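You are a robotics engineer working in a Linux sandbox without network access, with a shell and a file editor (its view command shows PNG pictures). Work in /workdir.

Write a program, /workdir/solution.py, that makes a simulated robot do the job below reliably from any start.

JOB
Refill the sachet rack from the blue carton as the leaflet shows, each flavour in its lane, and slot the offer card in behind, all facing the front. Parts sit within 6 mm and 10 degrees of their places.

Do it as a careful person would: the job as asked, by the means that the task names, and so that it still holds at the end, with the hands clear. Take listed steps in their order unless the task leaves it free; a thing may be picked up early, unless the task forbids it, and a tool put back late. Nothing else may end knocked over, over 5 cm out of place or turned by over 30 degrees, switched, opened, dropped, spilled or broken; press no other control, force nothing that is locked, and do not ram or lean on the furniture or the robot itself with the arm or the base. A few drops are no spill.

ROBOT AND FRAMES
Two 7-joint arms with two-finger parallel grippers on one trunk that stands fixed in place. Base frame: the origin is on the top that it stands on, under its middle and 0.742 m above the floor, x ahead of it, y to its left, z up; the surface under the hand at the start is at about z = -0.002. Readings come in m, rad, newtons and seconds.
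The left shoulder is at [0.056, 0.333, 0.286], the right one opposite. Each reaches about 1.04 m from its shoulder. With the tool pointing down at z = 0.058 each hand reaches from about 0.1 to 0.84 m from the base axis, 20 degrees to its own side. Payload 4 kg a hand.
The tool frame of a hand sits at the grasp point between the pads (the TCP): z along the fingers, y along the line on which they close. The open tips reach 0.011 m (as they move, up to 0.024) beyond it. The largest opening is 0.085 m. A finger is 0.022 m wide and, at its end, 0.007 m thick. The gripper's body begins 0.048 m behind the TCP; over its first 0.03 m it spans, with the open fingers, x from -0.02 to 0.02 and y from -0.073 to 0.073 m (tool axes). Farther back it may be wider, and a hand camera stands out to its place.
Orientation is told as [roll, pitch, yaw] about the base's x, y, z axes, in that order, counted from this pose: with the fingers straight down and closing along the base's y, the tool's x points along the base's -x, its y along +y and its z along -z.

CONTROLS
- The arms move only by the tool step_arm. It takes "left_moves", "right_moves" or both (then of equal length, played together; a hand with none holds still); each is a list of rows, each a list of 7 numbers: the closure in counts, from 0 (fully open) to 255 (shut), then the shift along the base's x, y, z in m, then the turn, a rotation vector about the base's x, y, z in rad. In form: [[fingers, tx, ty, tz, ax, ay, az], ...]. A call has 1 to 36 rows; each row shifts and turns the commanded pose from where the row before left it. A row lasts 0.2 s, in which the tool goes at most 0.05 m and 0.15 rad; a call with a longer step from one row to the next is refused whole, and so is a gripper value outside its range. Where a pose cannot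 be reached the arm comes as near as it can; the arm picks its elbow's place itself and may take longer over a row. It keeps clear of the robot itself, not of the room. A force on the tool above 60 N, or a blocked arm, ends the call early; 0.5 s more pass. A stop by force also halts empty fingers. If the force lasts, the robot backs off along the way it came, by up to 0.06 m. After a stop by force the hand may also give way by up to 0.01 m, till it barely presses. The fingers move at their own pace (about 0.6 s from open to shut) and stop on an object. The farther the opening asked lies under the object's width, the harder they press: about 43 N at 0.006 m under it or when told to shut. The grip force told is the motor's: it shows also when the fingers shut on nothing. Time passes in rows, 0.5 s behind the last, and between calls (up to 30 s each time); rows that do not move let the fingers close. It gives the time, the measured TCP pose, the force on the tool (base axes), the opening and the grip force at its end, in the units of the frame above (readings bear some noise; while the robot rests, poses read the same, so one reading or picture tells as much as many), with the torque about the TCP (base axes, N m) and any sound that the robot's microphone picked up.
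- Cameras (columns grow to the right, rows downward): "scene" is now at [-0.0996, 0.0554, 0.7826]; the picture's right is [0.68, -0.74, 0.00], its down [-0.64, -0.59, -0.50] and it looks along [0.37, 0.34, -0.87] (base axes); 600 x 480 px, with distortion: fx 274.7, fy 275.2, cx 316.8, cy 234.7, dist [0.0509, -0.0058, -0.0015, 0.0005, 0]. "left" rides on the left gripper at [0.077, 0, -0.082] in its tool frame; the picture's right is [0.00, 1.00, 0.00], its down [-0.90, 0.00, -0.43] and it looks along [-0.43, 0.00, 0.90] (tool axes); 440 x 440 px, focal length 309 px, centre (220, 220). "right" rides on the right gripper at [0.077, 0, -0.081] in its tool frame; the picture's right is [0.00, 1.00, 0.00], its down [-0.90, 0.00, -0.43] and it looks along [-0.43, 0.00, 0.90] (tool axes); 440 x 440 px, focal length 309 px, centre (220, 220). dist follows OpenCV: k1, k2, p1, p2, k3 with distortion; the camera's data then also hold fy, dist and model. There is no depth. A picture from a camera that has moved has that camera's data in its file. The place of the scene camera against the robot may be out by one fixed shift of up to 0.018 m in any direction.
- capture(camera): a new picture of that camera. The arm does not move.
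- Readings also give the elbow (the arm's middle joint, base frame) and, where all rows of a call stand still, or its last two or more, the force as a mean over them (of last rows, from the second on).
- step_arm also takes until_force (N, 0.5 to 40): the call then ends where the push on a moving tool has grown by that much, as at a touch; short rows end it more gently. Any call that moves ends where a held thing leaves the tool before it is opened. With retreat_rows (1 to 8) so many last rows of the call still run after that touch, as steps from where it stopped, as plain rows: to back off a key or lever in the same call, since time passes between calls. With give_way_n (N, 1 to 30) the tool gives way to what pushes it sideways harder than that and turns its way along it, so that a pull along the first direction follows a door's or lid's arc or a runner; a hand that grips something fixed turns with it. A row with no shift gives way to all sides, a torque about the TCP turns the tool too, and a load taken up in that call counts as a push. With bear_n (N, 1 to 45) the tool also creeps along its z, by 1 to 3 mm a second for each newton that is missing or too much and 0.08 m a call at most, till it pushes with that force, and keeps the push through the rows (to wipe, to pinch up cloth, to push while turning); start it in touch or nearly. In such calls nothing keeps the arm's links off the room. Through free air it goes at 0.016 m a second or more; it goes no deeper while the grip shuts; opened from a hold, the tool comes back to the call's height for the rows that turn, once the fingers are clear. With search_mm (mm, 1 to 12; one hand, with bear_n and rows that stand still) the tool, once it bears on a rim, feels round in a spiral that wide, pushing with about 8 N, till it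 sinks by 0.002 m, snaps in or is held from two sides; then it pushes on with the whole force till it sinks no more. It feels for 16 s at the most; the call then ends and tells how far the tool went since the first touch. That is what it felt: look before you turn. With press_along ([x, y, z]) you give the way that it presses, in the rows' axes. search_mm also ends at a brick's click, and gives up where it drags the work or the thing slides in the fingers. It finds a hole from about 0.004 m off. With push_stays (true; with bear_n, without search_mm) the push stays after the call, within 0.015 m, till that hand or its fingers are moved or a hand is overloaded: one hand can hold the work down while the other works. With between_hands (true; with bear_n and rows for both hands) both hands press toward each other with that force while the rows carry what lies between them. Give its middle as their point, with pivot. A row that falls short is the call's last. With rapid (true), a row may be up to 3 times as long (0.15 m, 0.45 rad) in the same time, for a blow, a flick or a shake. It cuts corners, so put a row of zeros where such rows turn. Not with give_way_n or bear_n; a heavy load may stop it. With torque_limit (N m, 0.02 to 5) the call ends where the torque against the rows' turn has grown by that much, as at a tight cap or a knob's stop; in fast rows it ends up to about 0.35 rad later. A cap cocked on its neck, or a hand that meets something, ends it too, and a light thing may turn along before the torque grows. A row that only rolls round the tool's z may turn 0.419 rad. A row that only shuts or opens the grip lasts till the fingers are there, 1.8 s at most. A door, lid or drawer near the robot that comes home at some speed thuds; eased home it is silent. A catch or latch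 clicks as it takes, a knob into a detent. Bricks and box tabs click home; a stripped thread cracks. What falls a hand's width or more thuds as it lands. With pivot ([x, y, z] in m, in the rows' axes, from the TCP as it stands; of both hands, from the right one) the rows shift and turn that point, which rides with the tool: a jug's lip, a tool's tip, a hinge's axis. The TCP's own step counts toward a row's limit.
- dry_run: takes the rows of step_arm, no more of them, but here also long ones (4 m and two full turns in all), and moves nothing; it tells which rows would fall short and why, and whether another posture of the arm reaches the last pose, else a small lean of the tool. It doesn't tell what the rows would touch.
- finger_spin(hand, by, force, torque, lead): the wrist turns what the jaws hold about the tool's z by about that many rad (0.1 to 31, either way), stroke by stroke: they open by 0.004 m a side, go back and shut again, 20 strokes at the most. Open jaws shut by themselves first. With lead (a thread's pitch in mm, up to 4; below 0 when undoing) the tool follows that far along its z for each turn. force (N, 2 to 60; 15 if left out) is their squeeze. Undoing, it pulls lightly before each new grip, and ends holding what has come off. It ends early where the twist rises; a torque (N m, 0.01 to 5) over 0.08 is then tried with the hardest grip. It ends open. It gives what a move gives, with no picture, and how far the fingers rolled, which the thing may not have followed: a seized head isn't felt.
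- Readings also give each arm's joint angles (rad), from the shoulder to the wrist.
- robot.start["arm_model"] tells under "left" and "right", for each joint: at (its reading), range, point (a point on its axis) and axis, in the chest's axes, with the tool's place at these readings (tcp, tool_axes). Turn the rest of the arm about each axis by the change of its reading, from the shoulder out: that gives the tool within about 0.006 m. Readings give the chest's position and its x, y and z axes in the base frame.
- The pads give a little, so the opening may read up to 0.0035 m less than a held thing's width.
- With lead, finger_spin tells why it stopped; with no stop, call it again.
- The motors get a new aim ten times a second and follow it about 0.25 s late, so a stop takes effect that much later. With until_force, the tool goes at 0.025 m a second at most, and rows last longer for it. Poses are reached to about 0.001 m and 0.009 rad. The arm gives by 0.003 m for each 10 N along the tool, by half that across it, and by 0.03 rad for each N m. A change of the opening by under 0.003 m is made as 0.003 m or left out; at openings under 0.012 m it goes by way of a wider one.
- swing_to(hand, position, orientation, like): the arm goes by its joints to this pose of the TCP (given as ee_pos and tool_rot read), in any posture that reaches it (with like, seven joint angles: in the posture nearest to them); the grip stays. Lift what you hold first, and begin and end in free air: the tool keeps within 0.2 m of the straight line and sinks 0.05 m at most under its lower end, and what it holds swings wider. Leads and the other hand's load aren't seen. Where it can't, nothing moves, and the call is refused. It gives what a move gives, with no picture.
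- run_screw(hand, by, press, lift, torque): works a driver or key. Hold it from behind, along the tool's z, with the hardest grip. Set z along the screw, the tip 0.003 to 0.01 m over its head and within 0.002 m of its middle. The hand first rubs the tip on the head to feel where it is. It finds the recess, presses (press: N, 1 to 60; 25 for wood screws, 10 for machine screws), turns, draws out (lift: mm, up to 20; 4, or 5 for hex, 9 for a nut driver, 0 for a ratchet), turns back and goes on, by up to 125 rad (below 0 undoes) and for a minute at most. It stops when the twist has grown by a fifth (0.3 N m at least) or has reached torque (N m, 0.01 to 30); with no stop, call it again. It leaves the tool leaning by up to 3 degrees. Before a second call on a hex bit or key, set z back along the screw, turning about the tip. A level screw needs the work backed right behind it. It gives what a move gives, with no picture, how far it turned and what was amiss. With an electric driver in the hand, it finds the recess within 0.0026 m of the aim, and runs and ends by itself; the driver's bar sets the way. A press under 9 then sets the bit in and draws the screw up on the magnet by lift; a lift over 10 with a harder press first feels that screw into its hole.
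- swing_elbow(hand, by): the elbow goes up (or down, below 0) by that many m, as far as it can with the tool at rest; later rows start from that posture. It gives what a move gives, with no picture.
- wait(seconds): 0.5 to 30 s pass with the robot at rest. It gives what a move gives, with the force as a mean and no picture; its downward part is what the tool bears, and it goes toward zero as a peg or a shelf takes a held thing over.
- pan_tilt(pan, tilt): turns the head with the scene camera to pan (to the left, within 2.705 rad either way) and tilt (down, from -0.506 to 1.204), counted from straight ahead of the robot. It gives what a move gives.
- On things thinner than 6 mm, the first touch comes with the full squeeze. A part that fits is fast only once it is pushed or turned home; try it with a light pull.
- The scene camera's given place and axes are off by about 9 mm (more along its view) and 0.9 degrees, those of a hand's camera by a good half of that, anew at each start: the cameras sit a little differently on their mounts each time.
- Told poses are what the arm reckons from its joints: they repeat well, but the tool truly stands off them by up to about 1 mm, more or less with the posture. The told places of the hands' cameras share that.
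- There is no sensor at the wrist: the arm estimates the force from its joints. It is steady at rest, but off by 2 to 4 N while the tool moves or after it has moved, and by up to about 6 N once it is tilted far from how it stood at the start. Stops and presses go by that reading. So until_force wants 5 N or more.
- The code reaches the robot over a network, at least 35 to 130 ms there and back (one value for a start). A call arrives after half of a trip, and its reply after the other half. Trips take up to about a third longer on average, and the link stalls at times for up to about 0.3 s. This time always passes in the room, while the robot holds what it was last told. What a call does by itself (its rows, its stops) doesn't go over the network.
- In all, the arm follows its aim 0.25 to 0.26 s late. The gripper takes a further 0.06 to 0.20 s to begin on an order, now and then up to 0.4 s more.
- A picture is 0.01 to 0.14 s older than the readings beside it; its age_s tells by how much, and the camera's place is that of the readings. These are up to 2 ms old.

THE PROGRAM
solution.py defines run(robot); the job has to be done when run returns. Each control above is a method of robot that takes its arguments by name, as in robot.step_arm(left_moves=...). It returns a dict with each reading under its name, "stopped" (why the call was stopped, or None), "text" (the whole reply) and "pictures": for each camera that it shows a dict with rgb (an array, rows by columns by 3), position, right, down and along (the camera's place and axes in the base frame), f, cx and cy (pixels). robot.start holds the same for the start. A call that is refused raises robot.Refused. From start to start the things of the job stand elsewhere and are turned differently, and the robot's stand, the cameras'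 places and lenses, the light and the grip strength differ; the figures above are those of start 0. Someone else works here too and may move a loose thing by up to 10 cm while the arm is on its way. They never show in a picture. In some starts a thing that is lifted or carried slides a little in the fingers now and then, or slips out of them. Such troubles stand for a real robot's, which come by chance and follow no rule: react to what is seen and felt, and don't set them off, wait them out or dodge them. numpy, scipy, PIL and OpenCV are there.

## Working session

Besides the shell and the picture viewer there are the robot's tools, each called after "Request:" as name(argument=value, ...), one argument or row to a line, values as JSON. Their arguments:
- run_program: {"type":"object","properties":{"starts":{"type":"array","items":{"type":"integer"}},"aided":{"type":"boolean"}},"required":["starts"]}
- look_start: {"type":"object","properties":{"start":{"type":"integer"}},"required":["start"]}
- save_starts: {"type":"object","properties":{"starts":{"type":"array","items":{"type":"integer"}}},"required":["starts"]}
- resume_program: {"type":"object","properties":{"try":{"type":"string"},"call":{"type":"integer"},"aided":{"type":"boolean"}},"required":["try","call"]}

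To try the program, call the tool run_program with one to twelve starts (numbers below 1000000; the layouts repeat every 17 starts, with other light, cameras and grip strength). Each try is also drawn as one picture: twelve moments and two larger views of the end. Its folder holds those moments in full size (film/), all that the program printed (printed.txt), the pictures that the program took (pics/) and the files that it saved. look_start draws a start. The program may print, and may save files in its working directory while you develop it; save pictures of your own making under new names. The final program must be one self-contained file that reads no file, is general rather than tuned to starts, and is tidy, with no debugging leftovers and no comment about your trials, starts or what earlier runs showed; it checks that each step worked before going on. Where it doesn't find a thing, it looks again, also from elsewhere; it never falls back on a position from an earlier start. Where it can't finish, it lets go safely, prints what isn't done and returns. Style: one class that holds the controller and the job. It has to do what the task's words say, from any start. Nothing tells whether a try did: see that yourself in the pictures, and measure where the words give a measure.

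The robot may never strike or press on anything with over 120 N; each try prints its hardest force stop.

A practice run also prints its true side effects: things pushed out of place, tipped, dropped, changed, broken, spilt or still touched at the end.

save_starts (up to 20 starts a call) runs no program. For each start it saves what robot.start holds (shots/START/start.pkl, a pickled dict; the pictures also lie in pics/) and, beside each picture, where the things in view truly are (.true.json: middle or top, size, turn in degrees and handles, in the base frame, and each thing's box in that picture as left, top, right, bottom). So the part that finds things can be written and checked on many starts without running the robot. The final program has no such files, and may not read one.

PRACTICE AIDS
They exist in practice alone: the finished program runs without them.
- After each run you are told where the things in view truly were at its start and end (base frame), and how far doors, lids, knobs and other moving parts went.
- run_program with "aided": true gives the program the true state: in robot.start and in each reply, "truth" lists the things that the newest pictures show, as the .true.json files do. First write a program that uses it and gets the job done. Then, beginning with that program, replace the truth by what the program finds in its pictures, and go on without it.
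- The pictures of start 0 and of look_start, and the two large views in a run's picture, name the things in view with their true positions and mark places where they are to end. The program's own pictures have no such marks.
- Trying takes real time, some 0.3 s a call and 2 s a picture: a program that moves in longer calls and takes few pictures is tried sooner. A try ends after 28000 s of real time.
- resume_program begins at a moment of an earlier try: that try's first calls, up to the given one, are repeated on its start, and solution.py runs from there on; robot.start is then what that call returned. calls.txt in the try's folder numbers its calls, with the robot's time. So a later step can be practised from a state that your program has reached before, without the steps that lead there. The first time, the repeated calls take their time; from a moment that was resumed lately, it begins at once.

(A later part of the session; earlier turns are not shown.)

```bash
cd /workdir && ls && cat build.sh && wc -l src/* && cat src/1_head.py src/2_vision.py
```

```text
P.pkl
R.pkl
T.pkl
__pycache__
an4.py
build.sh
dev.py
e1.py
e2.py
e3.py
e4.py
ed.py
ev.py
explib.py
fallback_final.py
fitgeo.py
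geo.py
kin.py
lib.py
loc.py
mkdata.py
mont.py
ortho.py
ortho2.py
pics
prof.py
runs
sd.py
shots
solution.py
src
src_old1
src_old2
start0
strays.pkl
summ.py
t1.py
t10.py
t11.py
t12.py
t13.py
t14.py
t15.py
t16.py
t17.py
t18.py
t19.py
t2.py
t20.py
t21.py
t22.py
t23.py
t3.py
t4.py
t5.py
t6.py
t7.py
t8.py
t9.py
v
viz.py
x.npy
x_drop.py
x_move.py
#!/bin/bash
# build.sh dev [extra.py] | build.sh final
cd /workdir
cat src/*.py dev.py > lib.py
if [ "$1" = final ]; then cat src/*.py | grep -v '# DEV$' > solution.py
elif [ "$1" = dev ]; then cat src/*.py dev.py $2 > solution.py; fi
python3 -m py_compile solution.py lib.py
  282 src/1_head.py
  267 src/2_vision.py
  153 src/3_ctrl.py
  262 src/4_look.py
   61 src/5_stray.py
  313 src/6_job.py
 1338 total
"""Refill the sachet rack from the blue carton and slot the offer card in behind.

The leaflet asks for the back row, the middle row, the front row and then the card.
Poses are 4 x 4 matrices in the base frame and lengths are in metres. Seen from its
front, a thing's own x runs to the right, its y to the back and its z up. The rack, the
carton and the card holder have their origin on the counter; sachets and the card in
their middle.
"""
from collections import namedtuple
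from contextlib import suppress
from itertools import permutations, product
from types import SimpleNamespace

import cv2
import numpy as np
from numpy.linalg import inv, norm
from scipy.linalg import eigvalsh
from scipy.optimize import least_squares
from scipy.spatial import Delaunay
from scipy.spatial.transform import Rotation


# ---------------------------------------------------------------- geometry

def shift(x=0.0, y=0.0, z=0.0):
    pose = np.eye(4)
    pose[:3, 3] = x, y, z
    return pose


def turn(x=0.0, y=0.0, z=0.0):
    pose = np.eye(4)
    pose[:3, :3] = cv2.Rodrigues(np.array([x, y, z], float))[0]
    return pose


def nudge(six):
    return shift(*six[:3]) @ turn(*six[3:])


def nudges(sixes):
    return np.array([nudge(six) for six in sixes])


def apply(pose, points):
    return np.asarray(points) @ pose[:3, :3].T + pose[:3, 3]


def turn_between(start, end):
    return Rotation.from_matrix(end[:3, :3] @ start[:3, :3].T).as_rotvec()


def at_height(pose, z):
    return shift(z=z - pose[2, 3]) @ pose


def unit(vectors):
    return vectors / (norm(vectors, axis=-1, keepdims=True) + 1e-12)


def wrap(angle):
    return (angle + np.pi) % (2 * np.pi) - np.pi


def grid(*axes):
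    return np.stack(np.meshgrid(*axes, indexing="ij"), -1).reshape(-1, len(axes))


def span(half, count):
    return np.linspace(-half, half, count)


def box(x, y, z):
    """A box as its low and high corner; a single number stands for minus to plus it."""
    return np.array([(-v, v) if np.isscalar(v) else sorted(v) for v in (x, y, z)]).T


def grown(corners, margin):
    return corners + np.array([[-1], [1]]) * margin


def crossing(eye, points, pose, corners):
    """Where the rays from eye (0) to points (1) enter a box; infinite where they miss."""
    to_box = inv(pose)
    start = apply(to_box, eye)
    hits = (corners[:, None] - start) / (apply(to_box, points) - start + 1e-12)
    enter, leave = hits.min(0).max(1), hits.max(0).min(1)
    return np.where((enter < leave) & (leave > 0), enter, np.inf)


def gaps(poses, corners, obstacle_pose, obstacle):
    """For a box at each of many poses, how far it is at least from another; below 0 where they may overlap."""
    def apart(relative, first, second):
        middle = relative[:, :3, :3] @ first.mean(0) + relative[:, :3, 3] - second.mean(0)
        return (abs(middle) - (abs(relative[:, :3, :3]) @ np.ptp(first, axis=0) + np.ptp(second, axis=0)) / 2).max(1)

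    relative = inv(obstacle_pose) @ poses
    return np.maximum(apart(relative, corners, obstacle), apart(inv(relative), obstacle, corners))


def edge_points(start, end, normal_a, normal_b):
    """Samples of the edge between two faces: rows of point, tangent and both normals."""
    start, end = np.array(start, float), np.array(end, float)
    count = max(2, int(norm(end - start) / 0.006))
    along = (np.arange(count)[:, None] + 0.8) / (count + 0.6)
    rest = np.r_[unit(end - start), normal_a, normal_b]
    return np.c_[start + along * (end - start), np.tile(rest, (count, 1))]


def box_edges(corners, foot=True):
    (x0, y0, z0), (x1, y1, z1) = corners
    ring = [(x0, y0), (x1, y0), (x1, y1), (x0, y1), (x0, y0)]
    sides = [(0, -1, 0), (1, 0, 0), (0, 1, 0), (-1, 0, 0)]
    edges = []
    for i, side in enumerate(sides):
        edges.append(edge_points((*ring[i], z1), (*ring[i + 1], z1), side, (0, 0, 1)))
        edges.append(edge_points((*ring[i], z0), (*ring[i], z1), side, sides[i - 1]))
        if foot:
            edges.append(edge_points((*ring[i], z0), (*ring[i + 1], z0), side, (0, 0, -1)))
    return np.vstack(edges)


def stair_edges(half_width, profile):
    """The outer edges of a (y, z) profile, listed from the front foot over the top."""
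    edges = []
    for a, b in zip(profile, profile[1:] + profile[:1]):
        normal = unit(np.array([0, a[1] - b[1], b[0] - a[0]]))
        for x in (-half_width, half_width):
            edges.append(edge_points((x, *a), (x, *b), (np.sign(x), 0, 0), normal))
    for y, z in profile[:2] + profile[-2:]:
        edges.append(edge_points((-half_width, y, z), (half_width, y, z),
                                 (0, np.sign(y), 0), (0, 0, 1 if z else -1)))
    return np.vstack(edges)


# ---------------------------------------------------------------- the things

FAR = 9.0
HALF_TURN = turn(z=np.pi)
FACINGS = (np.eye(4), HALF_TURN)
SACHET = box(0.038, 0.0085, 0.0615)
CRACKER = box(0.03, (-0.011, -0.006), (-0.008, 0.052))      # pictured on each front
UPPER_FACE = grid(span(0.84, 24), np.linspace(0.39, 0.9, 12))     # x and z, 1 at the edge
WHOLE_FACE = grid(span(0.9, 24), span(0.93, 40))
CARD = box(0.09, 0.0015, 0.1)
CARTON = box(0.09, 0.122, (0, 0.062))
HOLDER = box(0.1, 0.035, (0, 0.03))
CARD_SLOT = box(0.095, (0.068, 0.08), (0.07, 0.116))
LABELS = box(0.135, (-0.086, -0.083), (0, 0.032))
POCKET_WALLS = box(0.0435, 0.0125, (-0.0615, -0.0095))       # from a sachet's seat
COUNTER, WALL = box(2, 2, (-1, 0)), box(2, (0.45, 1), 1)     # from the rack, as are the zones
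LEAFLET_ZONE, CARD_ZONE = box((-0.3, 0.4), (0.2, 0.5), (0, 0.27)), box((0.14, 0.5), 0.25, (0, 0.21))
STEPS = [(-0.0835, 0.03), (-0.035, 0.05), (0.011, 0.07)]
RACK_PROFILE = [(-0.0835, 0), (-0.0835, 0.03), (-0.035, 0.03), (-0.035, 0.05),
                (0.011, 0.05), (0.011, 0.07), (0.0835, 0.07), (0.0835, 0)]
LANES = (-0.087, 0.0, 0.087)

# A place where something stands upright: in which thing, where in it, and how deep.
Socket = namedtuple("Socket", "thing x y floor depth")
POCKETS = [Socket("rack", x, y, floor, 0.052)       # in the order of filling
           for y, floor in ((0.034, 0.07), (-0.012, 0.05), (-0.058, 0.03)) for x in LANES[::-1]]
SLOTS = [Socket("carton", x, y, 0.004, 0.051)
         for x in (0.043, -0.043) for y in (0.1, 0.06, 0.02, -0.02, -0.06, -0.1)]
CARD_REST = Socket("holder", 0.0, 0.0, 0.006, 0.024)
CARD_PLACE = Socket("rack", 0.0, 0.074, 0.07, 0.046)

# What stands in a socket: "card" or a flavour, and its pose from the proper seat there.
Item = namedtuple("Item", "kind offset")
HUES = {"lime": (58, 110), "corn": (8, 40), "sea salt": (175, 240), "plum": (-52, 8)}

# "ink" weighs red, green and blue so that the thing stands out from what is behind it.
MODELS = {
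    "rack": SimpleNamespace(
        solids=[box(0.135, (y, 0.0835), (0, z)) for y, z in STEPS] + [CARD_SLOT],
        edges=np.vstack([stair_edges(0.135, RACK_PROFILE), box_edges(CARD_SLOT, foot=False)]),
        ink=(-0.5, -0.3, -0.2), outline=(0.135, 0.0835, 0.05)),
    "carton": SimpleNamespace(
        solids=[CARTON], edges=box_edges(CARTON),
        ink=(-1.2, 0.0, 0.3), outline=(0.09, 0.122, 0.06)),
    "holder": SimpleNamespace(
        solids=[HOLDER], edges=box_edges(HOLDER),
        ink=(1.0, 0.0, -1.0), outline=(0.1, 0.035, 0.03)),
    "card": SimpleNamespace(solids=[CARD], edges=box_edges(CARD), ink=None),
}


def shape(kind):
    return CARD if kind == "card" else SACHET


def describe(target):
    if target == CARD_PLACE:
        return "the offer card"
    row, lane = divmod(POCKETS.index(target), len(LANES))
    return f"the {('right', 'middle', 'left')[lane]} sachet of the {('back', 'middle', 'front')[row]} row"


def sockets_for(kind):
    return [CARD_REST, CARD_PLACE] if kind == "card" else SLOTS + POCKETS


# ---------------------------------------------------------------- the robot

DOWN = np.diag([-1.0, 1.0, -1.0, 1.0])
UPPER_ARM, FOREARM, WRIST_TO_TCP = 0.421, 0.314, 0.31
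REACH = (0.25, 0.727)
WRIST_BEND, WRIST_ROLL, ELBOW_DRIFT = 1.88, 3.2, 0.6
ROWS_PER_CALL, ROW_TURN = 36, 0.13
WRIST = [box(0.05, 0.05, (-0.36, -0.16)), box(0.04, 0.045, (-0.16, -0.085)),
         box((0.02, 0.105), 0.03, (-0.135, -0.083))]        # with the camera, in the tool frame
FULLY_OPEN = 0.0852
JAWS_WIDE, JAWS_CLEAR, JAWS_ON_FACES, JAWS_ON_EDGES = 0.055, 0.029, 0.0095, 0.064
GRIP_DEPTH = 0.041
TOUCH_FORCE = 7.0
OVERVIEW = (0, 0.07, 0.38)
MEETING = (0.33, 0.1, 0.41)         # where the hands pass a sachet between them
WAITING = (0.33, 0.36, 0.38)        # where the left hand keeps out of the way meanwhile
BEFORE = shift(z=-0.065)            # from a grip, where the hand begins to close in
SACHET_RETRIES = [(x, 0) for x in (0, 0.006, -0.008, 0.009, -0.012, 0.003, -0.003)] + [(0, 0.007), (0, -0.007)]
CARD_RETRIES = [(x, y) for x in (0, 0.0035, -0.0035) for y in (0, 0.0025, -0.0025)] + [(0.007, 0), (-0.007, 0)]


def fingertip(width):
    """How far the fingertips reach beyond the TCP at this opening."""
    return np.sqrt(0.0571 ** 2 - (width / 2 - 0.005) ** 2) - 0.0325


def gripper_boxes(width):
    """The gripper's body, the fingers and their links, in the tool frame."""
    tip, half = fingertip(width), width / 2
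    boxes = [box(0.02, 0.045 + width / 3, (-0.085, -0.048))]
    for side in (-1, 1):
        for x, out, low, high in ((0.011, 0.0075, 0.038, 0.0), (0.014, 0.014, 0.038, 0.02),
                                  (0.02, 0.024, 0.052, 0.038), (0.02, 0.033, 0.075, 0.052)):
            boxes.append(box(x, (side * half, side * (half + out)), (tip - low, tip - high)))
    return boxes


def top_grip(corners, lean):
    """The tool's pose in a flat thing's frame when it pinches the top edge."""
    return shift(z=corners[1, 2] - GRIP_DEPTH + 0.02 * abs(lean)) @ turn(y=lean) @ DOWN @ shift(z=-fingertip(0))


def pinches(tips, closing):
    """The tool's poses, either way round, that put the fingertips at these poses."""
    return np.array([tip @ facing @ shift(z=-fingertip(closing)) for tip in tips for facing in FACINGS])


ALL_ROUND = np.arange(24) * np.pi / 12
FACE_GRIPS = pinches((shift(x, 0, z) @ turn(y=angle)
                      for x, z, angle in product(span(0.026, 5), span(0.048, 5), ALL_ROUND)), JAWS_ON_FACES)
EDGE_GRIPS = pinches((shift(z=z) @ turn(x=angle) @ turn(z=np.pi / 2) @ shift(z=depth)
                      for z, angle, depth in product((-0.025, 0.025), ALL_ROUND, (0.005, 0.002))), JAWS_ON_EDGES)
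STRAY_GRIPS = [(FACE_GRIPS, 0.034, JAWS_ON_FACES), (FACE_GRIPS, 0.022, JAWS_ON_FACES),       # opening, closing
               (EDGE_GRIPS, FULLY_OPEN, JAWS_ON_EDGES)]


def meeting_pose(left_grip, right_grip):
    """An item's pose between the hands, such that both lean towards it alike."""
    aligned, _ = Rotation.align_vectors([(0.5, -1, -0.87), (0.5, 1, -0.87)], [left_grip[:3, 2], right_grip[:3, 2]])
    pose = turn(*aligned.as_rotvec())
    return shift(*MEETING - (pose @ right_grip)[:3, 3]) @ pose


def upright(tool, place):
    """A tool pose at a place, pointing straight down, with the spin of another."""
    return shift(*place) @ turn(z=tilt_and_spin(tool)[1]) @ DOWN


def clearance(poses, width, obstacles):
    """For each of many tool poses, the least gap between the hand and the obstacles."""
    return np.min([gaps(poses, part, *obstacle) for part in WRIST + gripper_boxes(width) for obstacle in obstacles], axis=0)


def tilt_and_spin(pose):
    """A tool orientation as a spin about the vertical, followed by a tilt."""
    axis = np.cross([0, 0, -1], pose[:3, 2])
    tilt = unit(axis) * np.arctan2(norm(axis), -pose[2, 2])
    level = turn(*-tilt) @ pose @ DOWN
    return tilt, np.arctan2(level[1, 0], level[0, 0])


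# ---------------------------------------------------------------- pictures

def balanced(rgb):
    """The picture scaled so that the pale counter comes out neutral and near 1."""
    rgb = np.asarray(rgb, np.float32)
    pixels = rgb[::4, ::4].reshape(-1, 3) + 1
    floor = pixels.min(1)
    pale = pixels[(floor >= np.percentile(floor, 78)) & (floor <= np.percentile(floor, 97))]
    return cv2.GaussianBlur(rgb / np.median(pale, axis=0), (0, 0), 0.6)


def hsv(rgb):
    rgb = np.asarray(rgb, np.float32)
    return np.moveaxis(cv2.cvtColor(rgb.reshape(-1, 1, 3), cv2.COLOR_RGB2HSV).reshape(rgb.shape), -1, 0)


def hue_within(hue, low, high):
    return (hue - low) % 360 < high - low


def has_flavour(rgb, flavour):
    hue, saturation, value = hsv(rgb)
    return hue_within(hue, *HUES[flavour]) & (saturation > 0.17) & (value > 0.15)


def covered(rgb):
    """From 0 where the pale counter shows to 1 where something dark or coloured does."""
    return np.clip((0.62 - 2.5 * rgb.min(-1) + 1.5 * rgb.max(-1)) / 0.3, 0, 1)


def looks_like(rgb, name):
    hue, saturation, value = hsv(cv2.GaussianBlur(rgb, (0, 0), 1.0))
    if name == "rack":
        return (value < 0.62) & (saturation * value < 0.1)
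    if name == "carton":
        return (saturation > 0.3) & ~hue_within(hue, 110, 190)
    return hue_within(hue, 10, 58) & (saturation > 0.25) & (value > 0.25)


def project(view, points, camera=None):
    """Pixel columns and rows of points; far outside the picture for those behind it."""
    camera = view.camera if camera is None else camera
    local = (np.asarray(points) - camera[:3, 3]) @ camera[:3, :3]
    flat = local[..., :2] / np.maximum(local[..., 2:], 1e-3)
    r2 = np.minimum((flat ** 2).sum(-1, keepdims=True), 4)
    return flat * (1 + view.dist[0] * r2 + view.dist[1] * r2 ** 2) * view.focal + view.centre


def in_frame(view, pixels, border=4):
    return ((pixels >= border) & (pixels < np.array(view.rgb.shape[1::-1]) - border)).all(-1)


def sample(image, pixels):
    """The image's values at an array of (column, row) positions."""
    flat = np.clip(pixels, -1e4, 1e4).astype(np.float32).reshape(-1, 2)
    padded = np.resize(flat, (len(flat) // 512 + 1, 512, 2))
    values = cv2.remap(image, padded, None, cv2.INTER_LINEAR)
    return values.reshape(-1, *image.shape[2:])[:len(flat)].reshape(pixels.shape[:-1] + image.shape[2:])


def in_sight(view, points, solids):
    """Which points lie in the picture with no solid and no part of the hand before them."""
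    seen = in_frame(view, project(view, points))
    for pose, corners in [*solids, *view.hand]:
        seen &= crossing(view.camera[:3, 3], points, pose, corners) >= 1
    return seen


def outline(view, model, pose, others):
    """The model's visible outline: own points, their pixels and the inward normals there."""
    eye = view.camera[:3, 3]
    points, tangents, normals_a, normals_b = np.split(model.edges, 4, axis=1)
    to_eye = apply(inv(pose), eye) - points
    sees_a, sees_b = (to_eye * normals_a).sum(1) > 0, (to_eye * normals_b).sum(1) > 0
    world = apply(pose, points)
    own = np.min([crossing(eye, world, pose, grown(s, -4e-4)) for s in model.solids], axis=0)
    keep = (sees_a | sees_b) & (own >= 1) if model.ink is None else (sees_a != sees_b) & np.isinf(own)
    keep &= in_sight(view, world, others)
    points, pixels = points[keep], project(view, world[keep])
    along = unit(project(view, apply(pose, points + 1e-3 * tangents[keep])) - pixels)
    across = along[:, ::-1] * (-1, 1)
    inside = project(view, apply(pose, points - 1e-3 * (normals_a + normals_b)[keep])) - pixels
    return points, pixels, across * np.sign((across * inside).sum(1, keepdims=True))


def match_edges(view, model, pose, others, reach):
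    """For each outline point, the picture's strongest fitting edge within reach pixels."""
    points, pixels, across = outline(view, model, pose, others)
    steps = np.arange(-reach - 1.5, reach + 1.51, 0.5)
    spots = pixels[:, None] + steps[:, None] * across[:, None]
    along = (across[:, ::-1] * (-1, 1))[:, None]
    colours = np.mean([sample(view.rgb, spots + k * along) for k in (-2, -1, 0, 1, 2)], axis=0)
    change = colours[:, 4:] + colours[:, 3:-1] - colours[:, 1:-3] - colours[:, :-4]
    strength = norm(change, axis=2) * 0.7 if model.ink is None else change @ model.ink
    peak = strength.argmax(1)
    inner = np.clip(peak, 1, strength.shape[1] - 2)
    before, best, after = (strength[np.arange(len(inner)), inner + k] for k in (-1, 0, 1))
    offset = steps[2:-2][inner] + 0.25 * (before - after) / np.minimum(before - 2 * best + after, -1e-6)
    return SimpleNamespace(points=points, pixels=pixels + offset[:, None] * across, across=across,
                           found=(peak == inner) & (best > 0.13))


def misfit(view, matches, pose, camera=None):
    """How many pixels each outline point lies off its matched edge."""
    return ((project(view, apply(pose, matches.points), camera) - matches.pixels) * matches.across).sum(1)


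def best_offset(view, model, pose, others, mask, offsets):
    """Of the pose's nudges in offsets, the one that lays the outline best on a mask's border."""
    points, _, across = outline(view, model, pose, others)
    if not len(points):
        return pose
    smooth = cv2.GaussianBlur(mask.astype(np.float32), (0, 0), 1.0)
    dx, dy = cv2.Sobel(smooth, cv2.CV_32F, 1, 0), cv2.Sobel(smooth, cv2.CV_32F, 0, 1)
    turned = np.einsum("kij,nj->kni", Rotation.from_rotvec(offsets[:, 3:]).as_matrix(), points)
    pixels = project(view, apply(pose, turned + offsets[:, None, :3]))
    sectors = np.round(np.arctan2(across[:, 1], across[:, 0]) * 8 / np.pi) % 16
    score = np.zeros(len(offsets))
    for sector in np.unique(sectors):
        rise = dx * float(np.cos(sector * np.pi / 8)) + dy * float(np.sin(sector * np.pi / 8))
        score += sample(cv2.GaussianBlur(np.maximum(rise, 0), (0, 0), 1.5), pixels[:, sectors == sector]).sum(1)
    return pose @ nudge(offsets[score.argmax()])


def fit_pose(views, model, pose, others, freedom, reaches=(5, 3, 2)):
    """The pose laid on the pictures' edges; freedom is how far each of its six parts may be off."""
    freedom = np.array(freedom, float)
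    amount = np.zeros(6)
    for reach in reaches:
        matched = [match_edges(view, model, pose @ nudge(amount * freedom), others, reach) for view in views]

        def residuals(trial):
            moved = pose @ nudge(trial * freedom)
            return np.concatenate([trial] + [misfit(v, m, moved)[m.found] for v, m in zip(views, matched)])

        amount = least_squares(residuals, amount, loss="soft_l1", f_scale=reach / 6, max_nfev=12).x
    return pose @ nudge(amount * freedom)


def support(view, model, pose, others):
    """The share of the outline that lies on edges, in all and in its weaker direction."""
    matches = match_edges(view, model, pose, others, 2.5)
    good = matches.found & (abs(misfit(view, matches, pose)) < 1.3)
    found, possible = (normals.T @ normals for normals in (matches.across[good], matches.across))
    return SimpleNamespace(share=good.sum() / max(len(good), 20), weaker_count=eigvalsh(found)[0],
                           weaker_share=eigvalsh(found + np.eye(2), possible + np.eye(2))[0])


def likely_poses(view, name, counter, shoulder, count=3):
    """Rough poses within the arm's reach where a patch has the thing's colour and footprint."""
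    cell = 0.008
    half_x, half_y, height = MODELS[name].outline
    ticks = np.arange(-0.85, 0.85, cell)
    ground = grid(ticks + shoulder[0], ticks + shoulder[1], [counter + height])
    patch = sample(looks_like(view.rgb, name).astype(np.float32), project(view, ground)) - 0.5
    plan = (patch * in_sight(view, ground, [])).reshape(len(ticks), -1).astype(np.float32)
    yaws = np.radians(np.arange(0, 180, 6))
    scores = []
    for yaw in yaws:
        local = abs(apply(turn(z=-yaw), grid(span(25 * cell, 51), span(25 * cell, 51), [0])))
        beyond = np.maximum(local[:, 0] - half_x, local[:, 1] - half_y)
        inside, rim = beyond < 0, (beyond > 0.008) & (beyond < 0.035)
        scores.append(cv2.filter2D(plan, -1, (inside / inside.sum() - rim / rim.sum()).reshape(51, 51)))
    best, best_yaw = np.max(scores, axis=0).ravel(), yaws[np.argmax(scores, axis=0).ravel()]
    best[norm((ground - shoulder)[:, :2], axis=1) > 0.75] = 0
    poses = []
    while len(poses) < count and best.max() > 0.35:
        spot = ground[best.argmax()]
        poses.append(shift(spot[0], spot[1], counter) @ turn(z=best_yaw[best.argmax()]))
        best[norm(ground - spot, axis=1) < 0.05] = 0
    return poses


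def face_points(side, flat, corners=SACHET):
    """Points on the front (side -1) or back (side 1), which bulge; flat holds x and z, 1 at the edge."""
    return np.c_[flat[:, 0], side * np.prod(1 - flat ** 4, axis=1), flat[:, 1]] * corners[1]


def face_colours(views, pose, others, corners=SACHET, part=UPPER_FACE):
    """For each view that shows enough of it, the colours on a part of the front, masked where hidden."""
    points = apply(pose, face_points(-1, part, corners))
    colours = [np.ma.array(sample(view.rgb, project(view, points)),
                           mask=np.repeat(~in_sight(view, points, others), 3)) for view in views
               if unit(points.mean(0) - view.camera[:3, 3]) @ pose[:3, 1] > 0.25]
    return [seen for seen in colours if seen[:, 0].count() > 50]


def visible(*colours):
    return np.vstack([seen.compressed().reshape(-1, 3) for seen in colours])


def flavour_share(colours, flavour):
    return has_flavour(visible(*colours), flavour).mean()


def print_contrast(colours):
    """High on a sachet's front, which pictures a cracker, and low on its plain back."""
    return np.mean([np.ma.log((seen[:, 0] + 0.03) / (seen[:, 1] + 0.03)).std() for seen in colours])


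def print_match(colours, is_front):
    """How well a whole face shows the yellow cracker of a front, or the two pale labels of a back."""
    usual = np.ma.median(np.ma.stack(colours), axis=0)
    seen = ~np.ma.getmaskarray(usual)[:, 0]
    (x, z), (hue, saturation, _) = WHOLE_FACE[seen].T, hsv(usual.data[seen])
    if is_front:
        moments = np.cov(-np.log(abs(wrap(np.radians(hue - 45))) + 0.1), np.hypot(x - 0.15, 1.6 * (z - 0.38)) < 0.58)
    else:
        moments = np.cov(-1.4 * saturation, (abs(abs(x) - 0.42) < 0.32) & (abs(z + 0.42) < 0.3))
    return moments[0, 1] * np.sqrt(seen.mean() / np.prod(moments.diagonal() + 0.01))


def sachet_evidence(view, flavour, solids, lookalikes, cardboard):
    """Per pixel: how much its colour speaks for a stray sachet, and how far off the known things are."""
    hue, saturation, value = hsv(view.rgb)
    pixels = grid(*(np.arange(0.5, size, 2) for size in hue.shape))[:, ::-1]
    rays = apply(view.camera, unit(np.c_[(pixels - view.centre) / view.focal, np.ones(len(pixels))]))

    def distance(boxes):
        nearest = np.min([crossing(view.camera[:3, 3], rays, *solid) for solid in boxes], axis=0)
        halved = np.minimum(nearest, FAR).reshape(len(hue) // 2, -1)
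        return cv2.resize(halved, hue.shape[::-1], interpolation=cv2.INTER_NEAREST)

    depth = distance(solids + view.hand)
    explained = distance(lookalikes) < np.minimum(depth + 0.005, FAR)
    baked = hue_within(hue, 8, 58) & (saturation > np.where(depth < FAR, cardboard + 0.13, 0.3)) & (value > 0.2)
    own = has_flavour(view.rgb, flavour) & (baked if flavour == "corn" else saturation * value > 0.08)
    disc = cv2.getStructuringElement(cv2.MORPH_ELLIPSE, (25, 25))
    enclosed = cv2.morphologyEx(own.astype(np.uint8), cv2.MORPH_CLOSE, disc) > 0
    vote = np.select([own & ~explained, own, enclosed, baked], [1, 0, -0.15, -0.4], -1)
    return np.dstack([vote, depth]).astype(np.float32)


def votes(view, evidence, points):
    vote, depth = np.moveaxis(sample(evidence, project(view, points)), -1, 0)
    return vote * (norm(points - view.camera[:3, 3], axis=-1) < depth)


def fit_stray(views, evidence, seeds, counter):
    """The pose, searched from the seed points, in which a sachet covers most evidence; and that score."""
    random = np.random.default_rng(0)
    flat = 2 * ((np.arange(144)[:, None] + 0.5) * (89 / 144, 1 / 144) % 1) - 1
    surface, along_x, along_z = (np.vstack([face_points(side, flat + step) for side in (-1, 1)])
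                                 for step in ((0, 0), (1e-4, 0), (0, 1e-4)))
    areas = np.cross(along_z - surface, along_x - surface) * np.sign(surface[:, 1:2])
    areas /= abs(areas[:, 1]).sum() / 2

    def scores(poses, strictness):
        points = surface @ poses[:, :3, :3].transpose(0, 2, 1) + poses[:, None, :3, 3]
        total = -20 * np.maximum(counter - 0.002 - points[..., 2].min(1), 0)
        for view, seen in zip(views, evidence):
            facing = np.einsum("ki,kij->kj", unit(view.camera[:3, 3] - poses[:, :3, 3]), poses[:, :3, :3]) @ areas.T
            vote = votes(view, seen, points)
            total += (np.maximum(facing, 0) * np.maximum(vote, strictness * vote)).sum(1) / len(views)
        return total

    poses = nudges(np.c_[random.choice(seeds, 4000), Rotation.from_quat(random.normal(size=(4000, 4))).as_rotvec()])
    best = scores(poses, 0.3)
    for spread in np.geomspace(1, 0.05, 20):
        kept = poses[np.argsort(-best)[:int(50 * spread)]]
        noise = random.normal(size=(800 // len(kept), 6)) * spread * (0.012, 0.008, 0.012, 0.2, 0.4, 0.3)
        trials = kept[:, None] @ nudges(np.vstack([np.zeros(6), noise]))
        score = scores(trials.reshape(-1, 4, 4), 1 - 0.7 * spread).reshape(len(kept), -1)
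        poses, best = trials[np.arange(len(kept)), score.argmax(1)], score.max(1)
    return poses[best.argmax()], best.max()
```

```bash
cd /workdir && cat src/3_ctrl.py src/4_look.py
```

```text
class RackFiller:
    """Drives the arms and does the job. A step that cannot be done raises RuntimeError."""

    def __init__(self, robot):
        self.robot = robot
        self.reading = robot.start
        self.aim = {hand: self.tool(hand) for hand in ("left", "right")}
        self.jaws = {"left": FULLY_OPEN, "right": FULLY_OPEN}
        self.shoulder = {}
        for hand, arm in robot.start["arm_model"].items():
            self.shoulder[hand] = np.add(robot.start["chest position"], [*arm["point"][0][:2], arm["point"][1][2]])
        self.mount = np.eye(4)      # the left camera's true place, from its told one
        self.counter = 0.0          # its height
        self.cardboard = 0.45       # the saturation of the carton's brown insert, in the left camera
        self.things = {}            # name: pose
        self.lanes = {}             # a lane's x: its flavour
        self.standing = {}          # socket: item
        self.held = None            # the item in the left hand, with its pose in the tool frame

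    # ------------------------------------------------------------ moving

    def tool(self, hand="left"):
        pose = shift(*self.reading[f"{hand}_ee_pos"])
        pose[:3, :3] = Rotation.from_euler("xyz", self.reading[f"{hand}_tool_rot"]).as_matrix()
        return pose @ DOWN

    def posture(self, pose, hand="left"):
        """Shoulder-to-wrist distance, wrist bend and wrist roll with the elbow up."""
        to_wrist = pose[:3, 3] - WRIST_TO_TCP * pose[:3, 2] - self.shoulder[hand]
        distance, line = norm(to_wrist), unit(to_wrist)
        along = min((UPPER_ARM ** 2 - FOREARM ** 2 + distance ** 2) / (2 * distance), UPPER_ARM)
        elbow = along * line + np.sqrt(UPPER_ARM ** 2 - along ** 2) * unit([0, 0, 1] - line[2] * line)
        forearm = unit(to_wrist - elbow)
        hinge = np.cross(forearm, pose[:3, 2])
        roll = np.arctan2(-hinge @ pose[:3, 0], -hinge @ pose[:3, 1])
        return distance, np.arccos(np.clip(forearm @ pose[:3, 2], -1, 1)), roll if hand == "left" else -roll

    def reach_margin(self, pose, hand="left"):
        """How far inside the arm's range a tool pose lies."""
        distance, bend, _ = self.posture(pose, hand)
        return min(distance - REACH[0], REACH[1] - distance, 0.1 * (WRIST_BEND - bend))

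    def path(self, goals, hand, step):
        """Poses through the goals, a row apart, with the wrist rolling the way it has room for."""
        poses = [self.aim[hand]]
        roll = self.reading[f"{hand}_joint angles"][6]
        for goal in goals:
            start = poses[-1]
            (tilt, spin), (end_tilt, end_spin) = tilt_and_spin(start), tilt_and_spin(goal)
            way, short = goal[:3, 3] - start[:3, 3], wrap(end_spin - spin)
            if np.allclose(start, goal, atol=1e-5):
                continue
            options = []
            for sweep in (short, short - np.copysign(2 * np.pi, short)):
                count = int(max(norm(way) / step, (abs(sweep) + norm(end_tilt - tilt)) / ROW_TURN)) + 1
                leg = [shift(*start[:3, 3] + t * way) @ turn(*tilt + t * (end_tilt - tilt))
                       @ turn(z=spin + t * sweep) @ DOWN for t in np.arange(1, count + 1) / count]
                end_roll = np.unwrap([roll] + [self.posture(pose, hand)[2] for pose in leg])[-1]
                options.append((max(abs(end_roll) - WRIST_ROLL, 0) + 0.04 * abs(sweep), end_roll, leg))
            _, roll, leg = min(options, key=lambda option: option[0])
            poses += leg
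        return poses

    def rows(self, poses, hand):
        counts = int(round(255 * (1 - self.jaws[hand] / FULLY_OPEN)))
        return [[counts, *(b[:3, 3] - a[:3, 3]).tolist(), *turn_between(a, b).tolist()]
                for a, b in zip(poses, poses[1:])]

    def can_follow(self, *goals, hand="left"):
        poses = self.path(goals, hand, 0.04)
        stride = len(poses) // (ROWS_PER_CALL - len(goals)) + 1
        kept = [pose for i, pose in enumerate(poses)
                if i % stride == 0 or any(np.allclose(pose, goal, atol=1e-6) for goal in goals)]
        try:
            reply = self.robot.dry_run(**{f"{hand}_moves": self.rows(kept, hand)})
        except self.robot.Refused:
            return False
        return "every row is in reach" in reply["text"]

    def move(self, *goals, hand="left", step=0.04, **options):
        """Move through the goals; tells whether the tool got to the last one."""
        poses = self.path(goals, hand, step)
        poses.append(poses[-1])
        for first in range(0, len(poses) - 1, ROWS_PER_CALL):
            part = poses[first:first + ROWS_PER_CALL + 1]
            self.reading = self.robot.step_arm(**{f"{hand}_moves": self.rows(part, hand)}, **options)
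            here = self.tool(hand)
            twist = turn_between(here, part[-1])
            on_course = norm(twist) < 0.025 and "measured" not in (self.reading["stopped"] or "")
            # The wrist sticks a little, so its aim is mostly the pose asked and not the pose read.
            self.aim[hand] = here.copy()
            self.aim[hand][:3, :3] = turn(*twist * (0.75 if on_course else 0))[:3, :3] @ here[:3, :3]
            if self.reading["stopped"] or not on_course or norm((here - part[-1])[:3, 3]) > 0.006:
                self.log("short", np.round(part[-1][:3, 3] - here[:3, 3], 3), np.round(twist, 2), self.reading[f"{hand}_joint angles"], "" if self.reading["stopped"] else [t for t in self.reading["text"].splitlines() if not t.startswith(("left", "right", "time", "chest", "head", "truth"))])  # DEV
                return False
        return True

    def set_jaws(self, width, hand="left"):
        self.jaws[hand] = width
        self.reading = self.robot.step_arm(**{f"{hand}_moves": self.rows([self.aim[hand]] * 3, hand)})

    def grips(self, hand="left"):
        """Whether something keeps the jaws from closing to the opening asked."""
        return (self.reading[f"{hand}_grasp_force"] > 1.5
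                and self.reading[f"{hand}_gripper_width"] > max(self.jaws[hand] - 0.003, 0.0012))

    def rise(self, height):
        """Straight up to a height over the counter, drawing in where the arm is at full stretch."""
        if self.aim["left"][2, 3] < self.counter + height - 0.002:
            self.move(self.drawn_in(at_height(self.aim["left"], self.counter + height)))

    def drawn_in(self, pose):
        inward = unit((self.shoulder["left"] - pose[:3, 3]) * (1, 1, 0))
        for _ in range(30):
            distance, bend, _ = self.posture(pose)
            if distance < (REACH[1] if bend < WRIST_BEND else 0.62):
                break
            pose = shift(*0.01 * inward) @ pose
        return pose

    def travel(self, goal):
        """Take the empty left hand to a pose, over everything on the counter and round its shoulder."""
        level = self.counter + (0.32 if CARD_PLACE in self.standing else 0.25)
        start, end = (self.drawn_in(at_height(pose, max(pose[2, 3], level))) for pose in (self.aim["left"], goal))
        offset, way = (start[:3, 3] - self.shoulder["left"])[:2], (end - start)[:2, 3]
        nearest = offset + np.clip(-offset @ way / (way @ way + 1e-9), 0, 1) * way
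        if norm(nearest) < 0.12:
            start = [start, shift(*0.2 * unit(nearest) - offset) @ start]
        self.move(*np.reshape(start, (-1, 4, 4)), end, goal)
        if self.unwind():
            self.move(goal)

    def unwind(self):
        """The elbow drifts sideways till a joint is at its stop: bring it back up, with the tool in place."""
        joints, pose = self.reading["left_joint angles"], self.aim["left"]
        if abs(joints[2]) < ELBOW_DRIFT:
            return False
        to_wrist = pose[:3, 3] - WRIST_TO_TCP * pose[:3, 2] - self.shoulder["left"]
        like = [-float(np.arctan2(to_wrist[1], to_wrist[0])), 0.4, 0.0, joints[3], 0.0, abs(joints[5]), joints[6]]
        with suppress(self.robot.Refused):
            self.reading = self.robot.swing_to(
                hand="left", position=pose[:3, 3].tolist(), like=like,
                orientation=Rotation.from_matrix((pose @ DOWN)[:3, :3]).as_euler("xyz").tolist())
        self.log("unwind", joints, self.reading["left_joint angles"], np.round(self.tool()[:3, 3] - self.aim["left"][:3, 3], 4), np.round(turn_between(self.tool(), pose), 3), self.reading["left_gripper_width"])  # DEV
        return True

    def park_right_arm(self):
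        """Draw the right hand up and back towards its shoulder, out of the left arm's way."""
        here = self.aim["right"]
        outward = unit((here[:3, 3] - self.shoulder["right"]) * (1, 1, 0))
        rest = shift(*self.shoulder["right"] + 0.29 * outward) @ DOWN
        self.move(at_height(here, max(here[2, 3], 0.42)), at_height(rest, 0.42), hand="right")

    # ------------------------------------------------------------ looking

    def look(self, camera="left"):
        picture = self.robot.capture(camera=camera)["pictures"][camera]
        told = shift(*picture["position"])
        told[:3, :3] = np.column_stack([picture[axis] for axis in ("right", "down", "along")])
        hand = []
        if camera == "left":
            hand = [(self.tool(), grown(part, 0.004)) for part in gripper_boxes(self.reading["left_gripper_width"])]
            if self.held:
                hand.append((self.tool() @ self.held.offset, grown(shape(self.held.kind), 0.003)))
        return SimpleNamespace(
            rgb=balanced(picture["rgb"]), told=told, camera=told @ self.mount if camera == "left" else told,
            focal=np.array([picture["f"], picture.get("fy", picture["f"])]), hand=hand,
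            centre=np.array([picture["cx"], picture["cy"]]) - 0.5, dist=picture.get("dist", (0, 0)))

    def look_from(self, thing, place, spin=0.0, roll=0.0, pitch=0.0):
        """A picture with the TCP at a place in a thing's frame, swung about the thing into reach."""
        pose = thing @ shift(*place) @ turn(x=roll) @ turn(y=pitch) @ turn(z=spin) @ DOWN
        pivot = shift(*apply(thing, [0, 0, 0.1]))
        inward = np.cross(unit((pivot[:3, 3] - self.shoulder["left"]) * (1, 1, 0)), [0, 0, 1])
        for _ in range(20):
            distance, bend, _ = self.posture(pose)
            if distance < REACH[1] - 0.01 and bend < WRIST_BEND - 0.05:
                break
            pose = pivot @ turn(*0.03 * inward) @ inv(pivot) @ pose
        self.travel(pose)
        return self.look()

    def seat(self, socket):
        """The pose of an item that stands properly in a socket."""
        corners = CARD if socket in sockets_for("card") else SACHET
        return self.things[socket.thing] @ shift(socket.x, socket.y, socket.floor + corners[1, 2])

    def pose_in(self, socket):
        return self.seat(socket) @ self.standing[socket].offset

    def count(self, kind):
        return sum(item.kind == kind for item in self.standing.values())

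    def solids(self, but=None):
        """Pose and box of all that is known to stand on the counter, but one thing or one socket's item."""
        return ([(pose, solid) for name, pose in self.things.items() if name != but for solid in MODELS[name].solids]
                + [(self.pose_in(socket), shape(item.kind)) for socket, item in self.standing.items() if socket != but])

    def cover(self, name, pose):
        """What may hide the outline of a thing at this pose, including what may stand in it."""
        known, self.things = self.things, {**self.things, name: pose}
        solids = self.solids(but=name)
        if name == "carton" and not self.standing:
            solids += [(self.seat(slot), SACHET) for slot in SLOTS]
        if name == "holder":
            solids.append((self.seat(CARD_REST), grown(CARD, 0.003)))
        self.things = known
        return solids

    def snap(self, view, name, guess):
        """A rough pose laid on one picture's edges, with the share of its outline found there."""
        model, pose = MODELS[name], guess
        mask = looks_like(view.rgb, name) if name == "holder" else covered(view.rgb)
        for reach, swing, rise in ((0.03, 0.16, [0]), (0.009, 0.04, span(0.016, 5))):
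            offsets = grid(span(reach, 11), span(reach, 11), rise, [0], [0], span(swing, 9 if len(rise) == 1 else 5))
            pose = best_offset(view, model, pose, self.cover(name, pose), mask, offsets)
        others = self.cover(name, pose)
        pose = fit_pose([view], model, pose, others, (0.01, 0.01, 0.01, 0.004, 0.004, 0.05), (3, 2))
        found = support(view, model, pose, others)
        level = shift(*pose[:3, 3]) @ turn(z=np.arctan2(pose[1, 0], pose[0, 0]))
        return level, found.share if found.weaker_count > 3 else 0.0

    def spot(self, view, name):
        """Search a picture for a thing and note its pose if it is there."""
        guesses = likely_poses(view, name, self.counter, self.shoulder["left"])
        guesses = [guess @ facing for guess in guesses for facing in FACINGS]
        if name != "rack" or self.standing:
            guesses = [guess for guess in guesses if guess[:3, 0] @ self.things["rack"][:3, 0] > 0]
        pose, share = max((self.snap(view, name, guess) for guess in guesses),
                          key=lambda found: found[1], default=(None, 0.0))
        self.log("spot", name, round(share, 2), self.check(name, pose) if share else "")  # DEV
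        if share > 0.62:
            self.things[name] = at_height(pose, self.counter)
        return share > 0.62

    def search_views(self, likely):
        """Pictures from over the likely poses, from the head, then from a fan round the shoulder."""
        for pose in likely:
            yield self.look_from(pose, OVERVIEW)
        yield self.look("scene")
        for radius, bearing in product((0.42, 0.27), np.radians([20, -10, 50, -40, 80, -65])):
            place = self.shoulder["left"] + radius * np.array([np.cos(bearing), np.sin(bearing), 0])
            self.travel(at_height(shift(*place), 0.42) @ turn(z=bearing + np.pi) @ turn(y=0.35) @ DOWN)
            yield self.look()

    def find(self, name, *likely):
        """Find a thing and make sure of it in a second picture from above, which it returns."""
        for view in self.search_views(likely):
            if self.spot(view, name):
                first = self.things[name]
                view = self.look_from(first, OVERVIEW)
                if self.spot(view, name) and norm((self.things[name] - first)[:3, 3]) < 0.1:
                    return view
        raise RuntimeError(f"the {name} is nowhere to be seen")

    def carton_views(self):
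        return [self.look_from(self.things["carton"], *vantage) for vantage in (
            ((0.04, 0.17, 0.26), 0, -0.45, 0.2), ((0, 0.1, 0.27), 0, -0.3),
            ((0, -0.1, 0.27), 0, 0.3), ((0.04, -0.17, 0.26), 0, 0.45, 0.2))]

    def front_view(self):
        return self.look_from(self.things["rack"], (-0.06, -0.12, 0.27), np.pi / 2, 0.3)

    def survey(self):
        """Find carton and rack, calibrate the hand camera on them and read labels and sachets."""
        for _ in range(3):
            overviews = [self.find("rack"), self.find("carton", self.things["rack"] @ shift(x=-0.25))]
            of_carton = self.carton_views()
            of_rack = [self.front_view()] + [self.look_from(self.things["rack"], *vantage) for vantage in (
                ((-0.14, -0.03, 0.28),), ((-0.02, 0, 0.25),), ((-0.06, 0.07, 0.29), -np.pi / 2, -0.2),
                ((0.02, 0, 0.27), -2.8))]
            if (self.calibrate(overviews + of_carton + of_rack)
                    and self.read_lanes(of_rack[0]) and self.read_stock(of_carton)):
                return
        raise RuntimeError("the carton and the rack cannot be made out")

    def calibrate(self, views):
        """Solve for the camera's mounting, the counter's height and the poses of rack and carton."""
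        names = ("rack", "carton")
        snapped = [(name, view, *self.snap(view, name, self.things[name])) for name, view in product(names, views)]
        shots = [(name, view) for name, view, _, share in snapped if share > 0.6]
        starts = [pose for _, _, pose, share in snapped if share > 0.6]
        scale = np.r_[[0.006] * 3, [0.012] * 3, 0.01, [0.02, 0.02, 0.05] * 2]

        def unpack(amount):
            values = amount * scale
            return nudge(values[:6]), {name: self.things[name] @ shift(x, y, values[6]) @ turn(z=yaw)
                                       for name, (x, y, yaw) in zip(names, values[7:].reshape(2, 3))}

        def residuals(amount):
            mount, poses = unpack(amount)
            return np.concatenate([amount] + [misfit(view, matches, poses[name], view.told @ mount)[matches.found]
                                              for (name, view), matches in zip(shots, matched)])

        solution = np.zeros(len(scale))
        for reach, tolerance in ((3, 1.0), (3, 0.5), (2, 0.3)):
            matched = [match_edges(view, MODELS[name], pose, self.cover(name, pose), reach)
                       for (name, view), pose in zip(shots, starts)]
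            solution = least_squares(residuals, solution, loss="soft_l1", f_scale=tolerance, max_nfev=30).x
            mount, poses = unpack(solution)
            starts = [poses[name] for name, _ in shots]
            for view in views:
                view.camera = view.told @ mount
        agreeing = [name for name, view in shots
                    if support(view, MODELS[name], poses[name], self.cover(name, poses[name])).share > 0.55]
        self.log("calibrated", np.round(solution[:7], 1), len(shots), [agreeing.count(n) for n in names], self.check("rack", poses["rack"]), self.check("carton", poses["carton"]))  # DEV
        if min(agreeing.count(name) for name in names) < 5 or abs(solution[:6]).max() > 4:
            return False
        self.mount, self.counter = mount, poses["rack"][2, 3]
        self.things.update(poses)
        return True

    def read_lanes(self, view):
        """The lanes' flavours, from the labels on the rack's front."""
        labels = [sample(view.rgb, project(view, apply(
            self.things["rack"], grid(x + span(0.033, 12), [STEPS[0][0]], [0.008, 0.015, 0.022])))) for x in LANES]
        shares = {order: [has_flavour(label, flavour).mean() for label, flavour in zip(labels, order)]
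                  for order in permutations(HUES, len(LANES))}
        order = max(shares, key=lambda order: sum(shares[order]))
        self.log("lanes", order, np.round(shares[order], 2))  # DEV
        self.lanes = dict(zip(LANES, order))
        return min(shares[order]) > 0.25

    def read_stock(self, views):
        """Note what stands in the carton; tells whether it is enough for the rack."""
        self.standing = {}
        for slot in SLOTS:
            others = [(self.seat(other), box(0.04, 0.005, 0.063)) for other in SLOTS if other != slot]
            faces = [face_colours(views, self.seat(slot) @ facing, others) for facing in FACINGS]
            if not all(faces):
                continue
            back, front = sorted(faces, key=print_contrast)
            flavour = max(HUES, key=lambda flavour: flavour_share(back, flavour))
            self.log("sachet", flavour, round(flavour_share(back, flavour), 2), round(flavour_share(front, flavour), 2), round(print_contrast(front) / print_contrast(back), 2), self.check_loose(self.seat(slot)))  # DEV
            if flavour_share(back, flavour) > 0.5 and flavour_share(front, flavour) > 0.15:
                self.standing[slot] = Item(flavour, np.eye(4) if front is faces[0] else HALF_TURN)
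        insert = apply(self.things["carton"], grid([-0.06, -0.03, 0.03, 0.06], span(0.08, 5), [0.055]))
        self.cardboard = np.median(hsv(np.vstack([sample(view.rgb, project(view, insert))[
            in_sight(view, insert, self.solids(but="carton"))] for view in views]))[1])
        return all(self.count(flavour) >= len(POCKETS) // len(LANES) for flavour in self.lanes.values())

    def views_round(self, pose):
        """Three pictures from above a pose, high enough to clear the card if it stands there."""
        return [self.look_from(pose, *vantage) for vantage in (
            ((0, 0.09, 0.3), -1.0), ((0, 0.04, 0.3), 0, -0.15), ((0, -0.015, 0.3),))]

    def refine(self, name, views):
        rough = self.things[name]
        self.things[name] = fit_pose(views, MODELS[name], rough, self.cover(name, rough), (0.005, 0.005, 0, 0, 0, 0.03))
        self.log("located", name, self.check(name, self.things[name]))  # DEV

    def locate(self, name, likely):
        """Find a thing and measure its pose with the calibrated camera; returns the pictures used."""
        self.find(name, likely)
        views = self.views_round(self.things[name])
        self.refine(name, views)
        return views

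    def still_there(self, name, view):
        """Whether a picture shows a thing's outline where it was."""
        model, others = MODELS[name], self.cover(name, self.things[name])
        pose = fit_pose([view], model, self.things[name], others, (0.003, 0.003, 0, 0, 0, 0.001), (5, 3, 2))
        found = support(view, model, pose, others)
        self.log("track" if found.weaker_share > 0.35 else "EVENT track", name, round(found.share, 2), round(found.weaker_share, 2), np.round(apply(inv(self.things[name]), pose[:3, 3]) * 1e3, 1), self.check(name, pose))  # DEV
        return found.weaker_share > 0.35 and norm((pose - self.things[name])[:3, 3]) < 0.007

    def follow_rack(self):
        """Find the rack anew, from high up since there is an item in the hand."""
        self.rise(0.44)
        for has_moved in (False, True, True):
            views = [self.look_from(self.things["rack"], (x, 0.12, 0.44)) for x in (-0.02, 0.14)]
            if has_moved:
                self.refine("rack", views)
            if self.still_there("rack", views[0]):
                return
            if not any(self.spot(view, "rack") for view in views):
                self.spot(self.look("scene"), "rack")
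        raise RuntimeError("the rack is nowhere to be seen")

    def read_card(self, socket, views):
        """Note how the card stands in a socket and which way it faces, if the pictures show it there."""
        self.standing.pop(socket, None)
        model, others = MODELS["card"], self.solids()
        foot = shift(z=CARD[0, 2])
        fits = [fit_pose(views, model, self.seat(socket) @ foot @ turn(x=lean) @ inv(foot), others,
                         (0.003, 0.001, 0.001, 0.01, 0.003, 0.01), reaches)
                for lean, reaches in product(span(0.045, 7), ((6, 3, 2), (2, 2)))]
        pose, share = max(((pose, np.mean([support(view, model, pose, others).share for view in views]))
                           for pose in fits), key=lambda fit: fit[1])
        rear = face_colours(views, pose @ HALF_TURN, others, CARD)
        self.log("card", self.check_loose(pose), [round(support(v, model, pose, others).share, 2) for v in views], np.round(np.mean(hsv(visible(*rear)), axis=1), 2) if rear else "", np.round(apply(inv(self.seat(socket)), pose[:3, 3]) * 1e3, 1))  # DEV
        if rear and share > 0.5:
            printed = hsv(visible(*rear))[1].mean() > 0.4
            self.standing[socket] = Item("card", inv(self.seat(socket)) @ (pose @ HALF_TURN if printed else pose))

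    def find_card(self):
        for _ in range(2):
            likely = self.things.get("holder", self.things["rack"] @ shift(x=0.25))
            self.read_card(CARD_REST, self.locate("holder", likely))
            if CARD_REST in self.standing:
                return
        raise RuntimeError("the card is not in its holder")

    def sachet_stands(self, socket, flavour, check_print):
        """Whether a sachet of this flavour is seen to stand in a socket; if asked, the right way round."""
        thing = self.things[socket.thing]
        spin = np.pi if self.aim["left"][:3, 0] @ thing[:3, 0] > 0 else 0.0
        view = self.look_from(thing, (socket.x, socket.y + 0.08, 0.28), spin, -0.3)
        back = face_colours([view], self.seat(socket) @ HALF_TURN, self.solids(but=socket))
        self.log("placed", self.check_loose(self.seat(socket)), round(flavour_share(back, flavour), 2) if back else "", round(print_contrast(back), 2) if back else "")  # DEV
        if not back or flavour_share(back, flavour) < 0.5:
            return False
        seat = self.seat(socket)
        return not check_print or np.allclose(self.right_way_round([view, self.front_view()], seat), seat)
```

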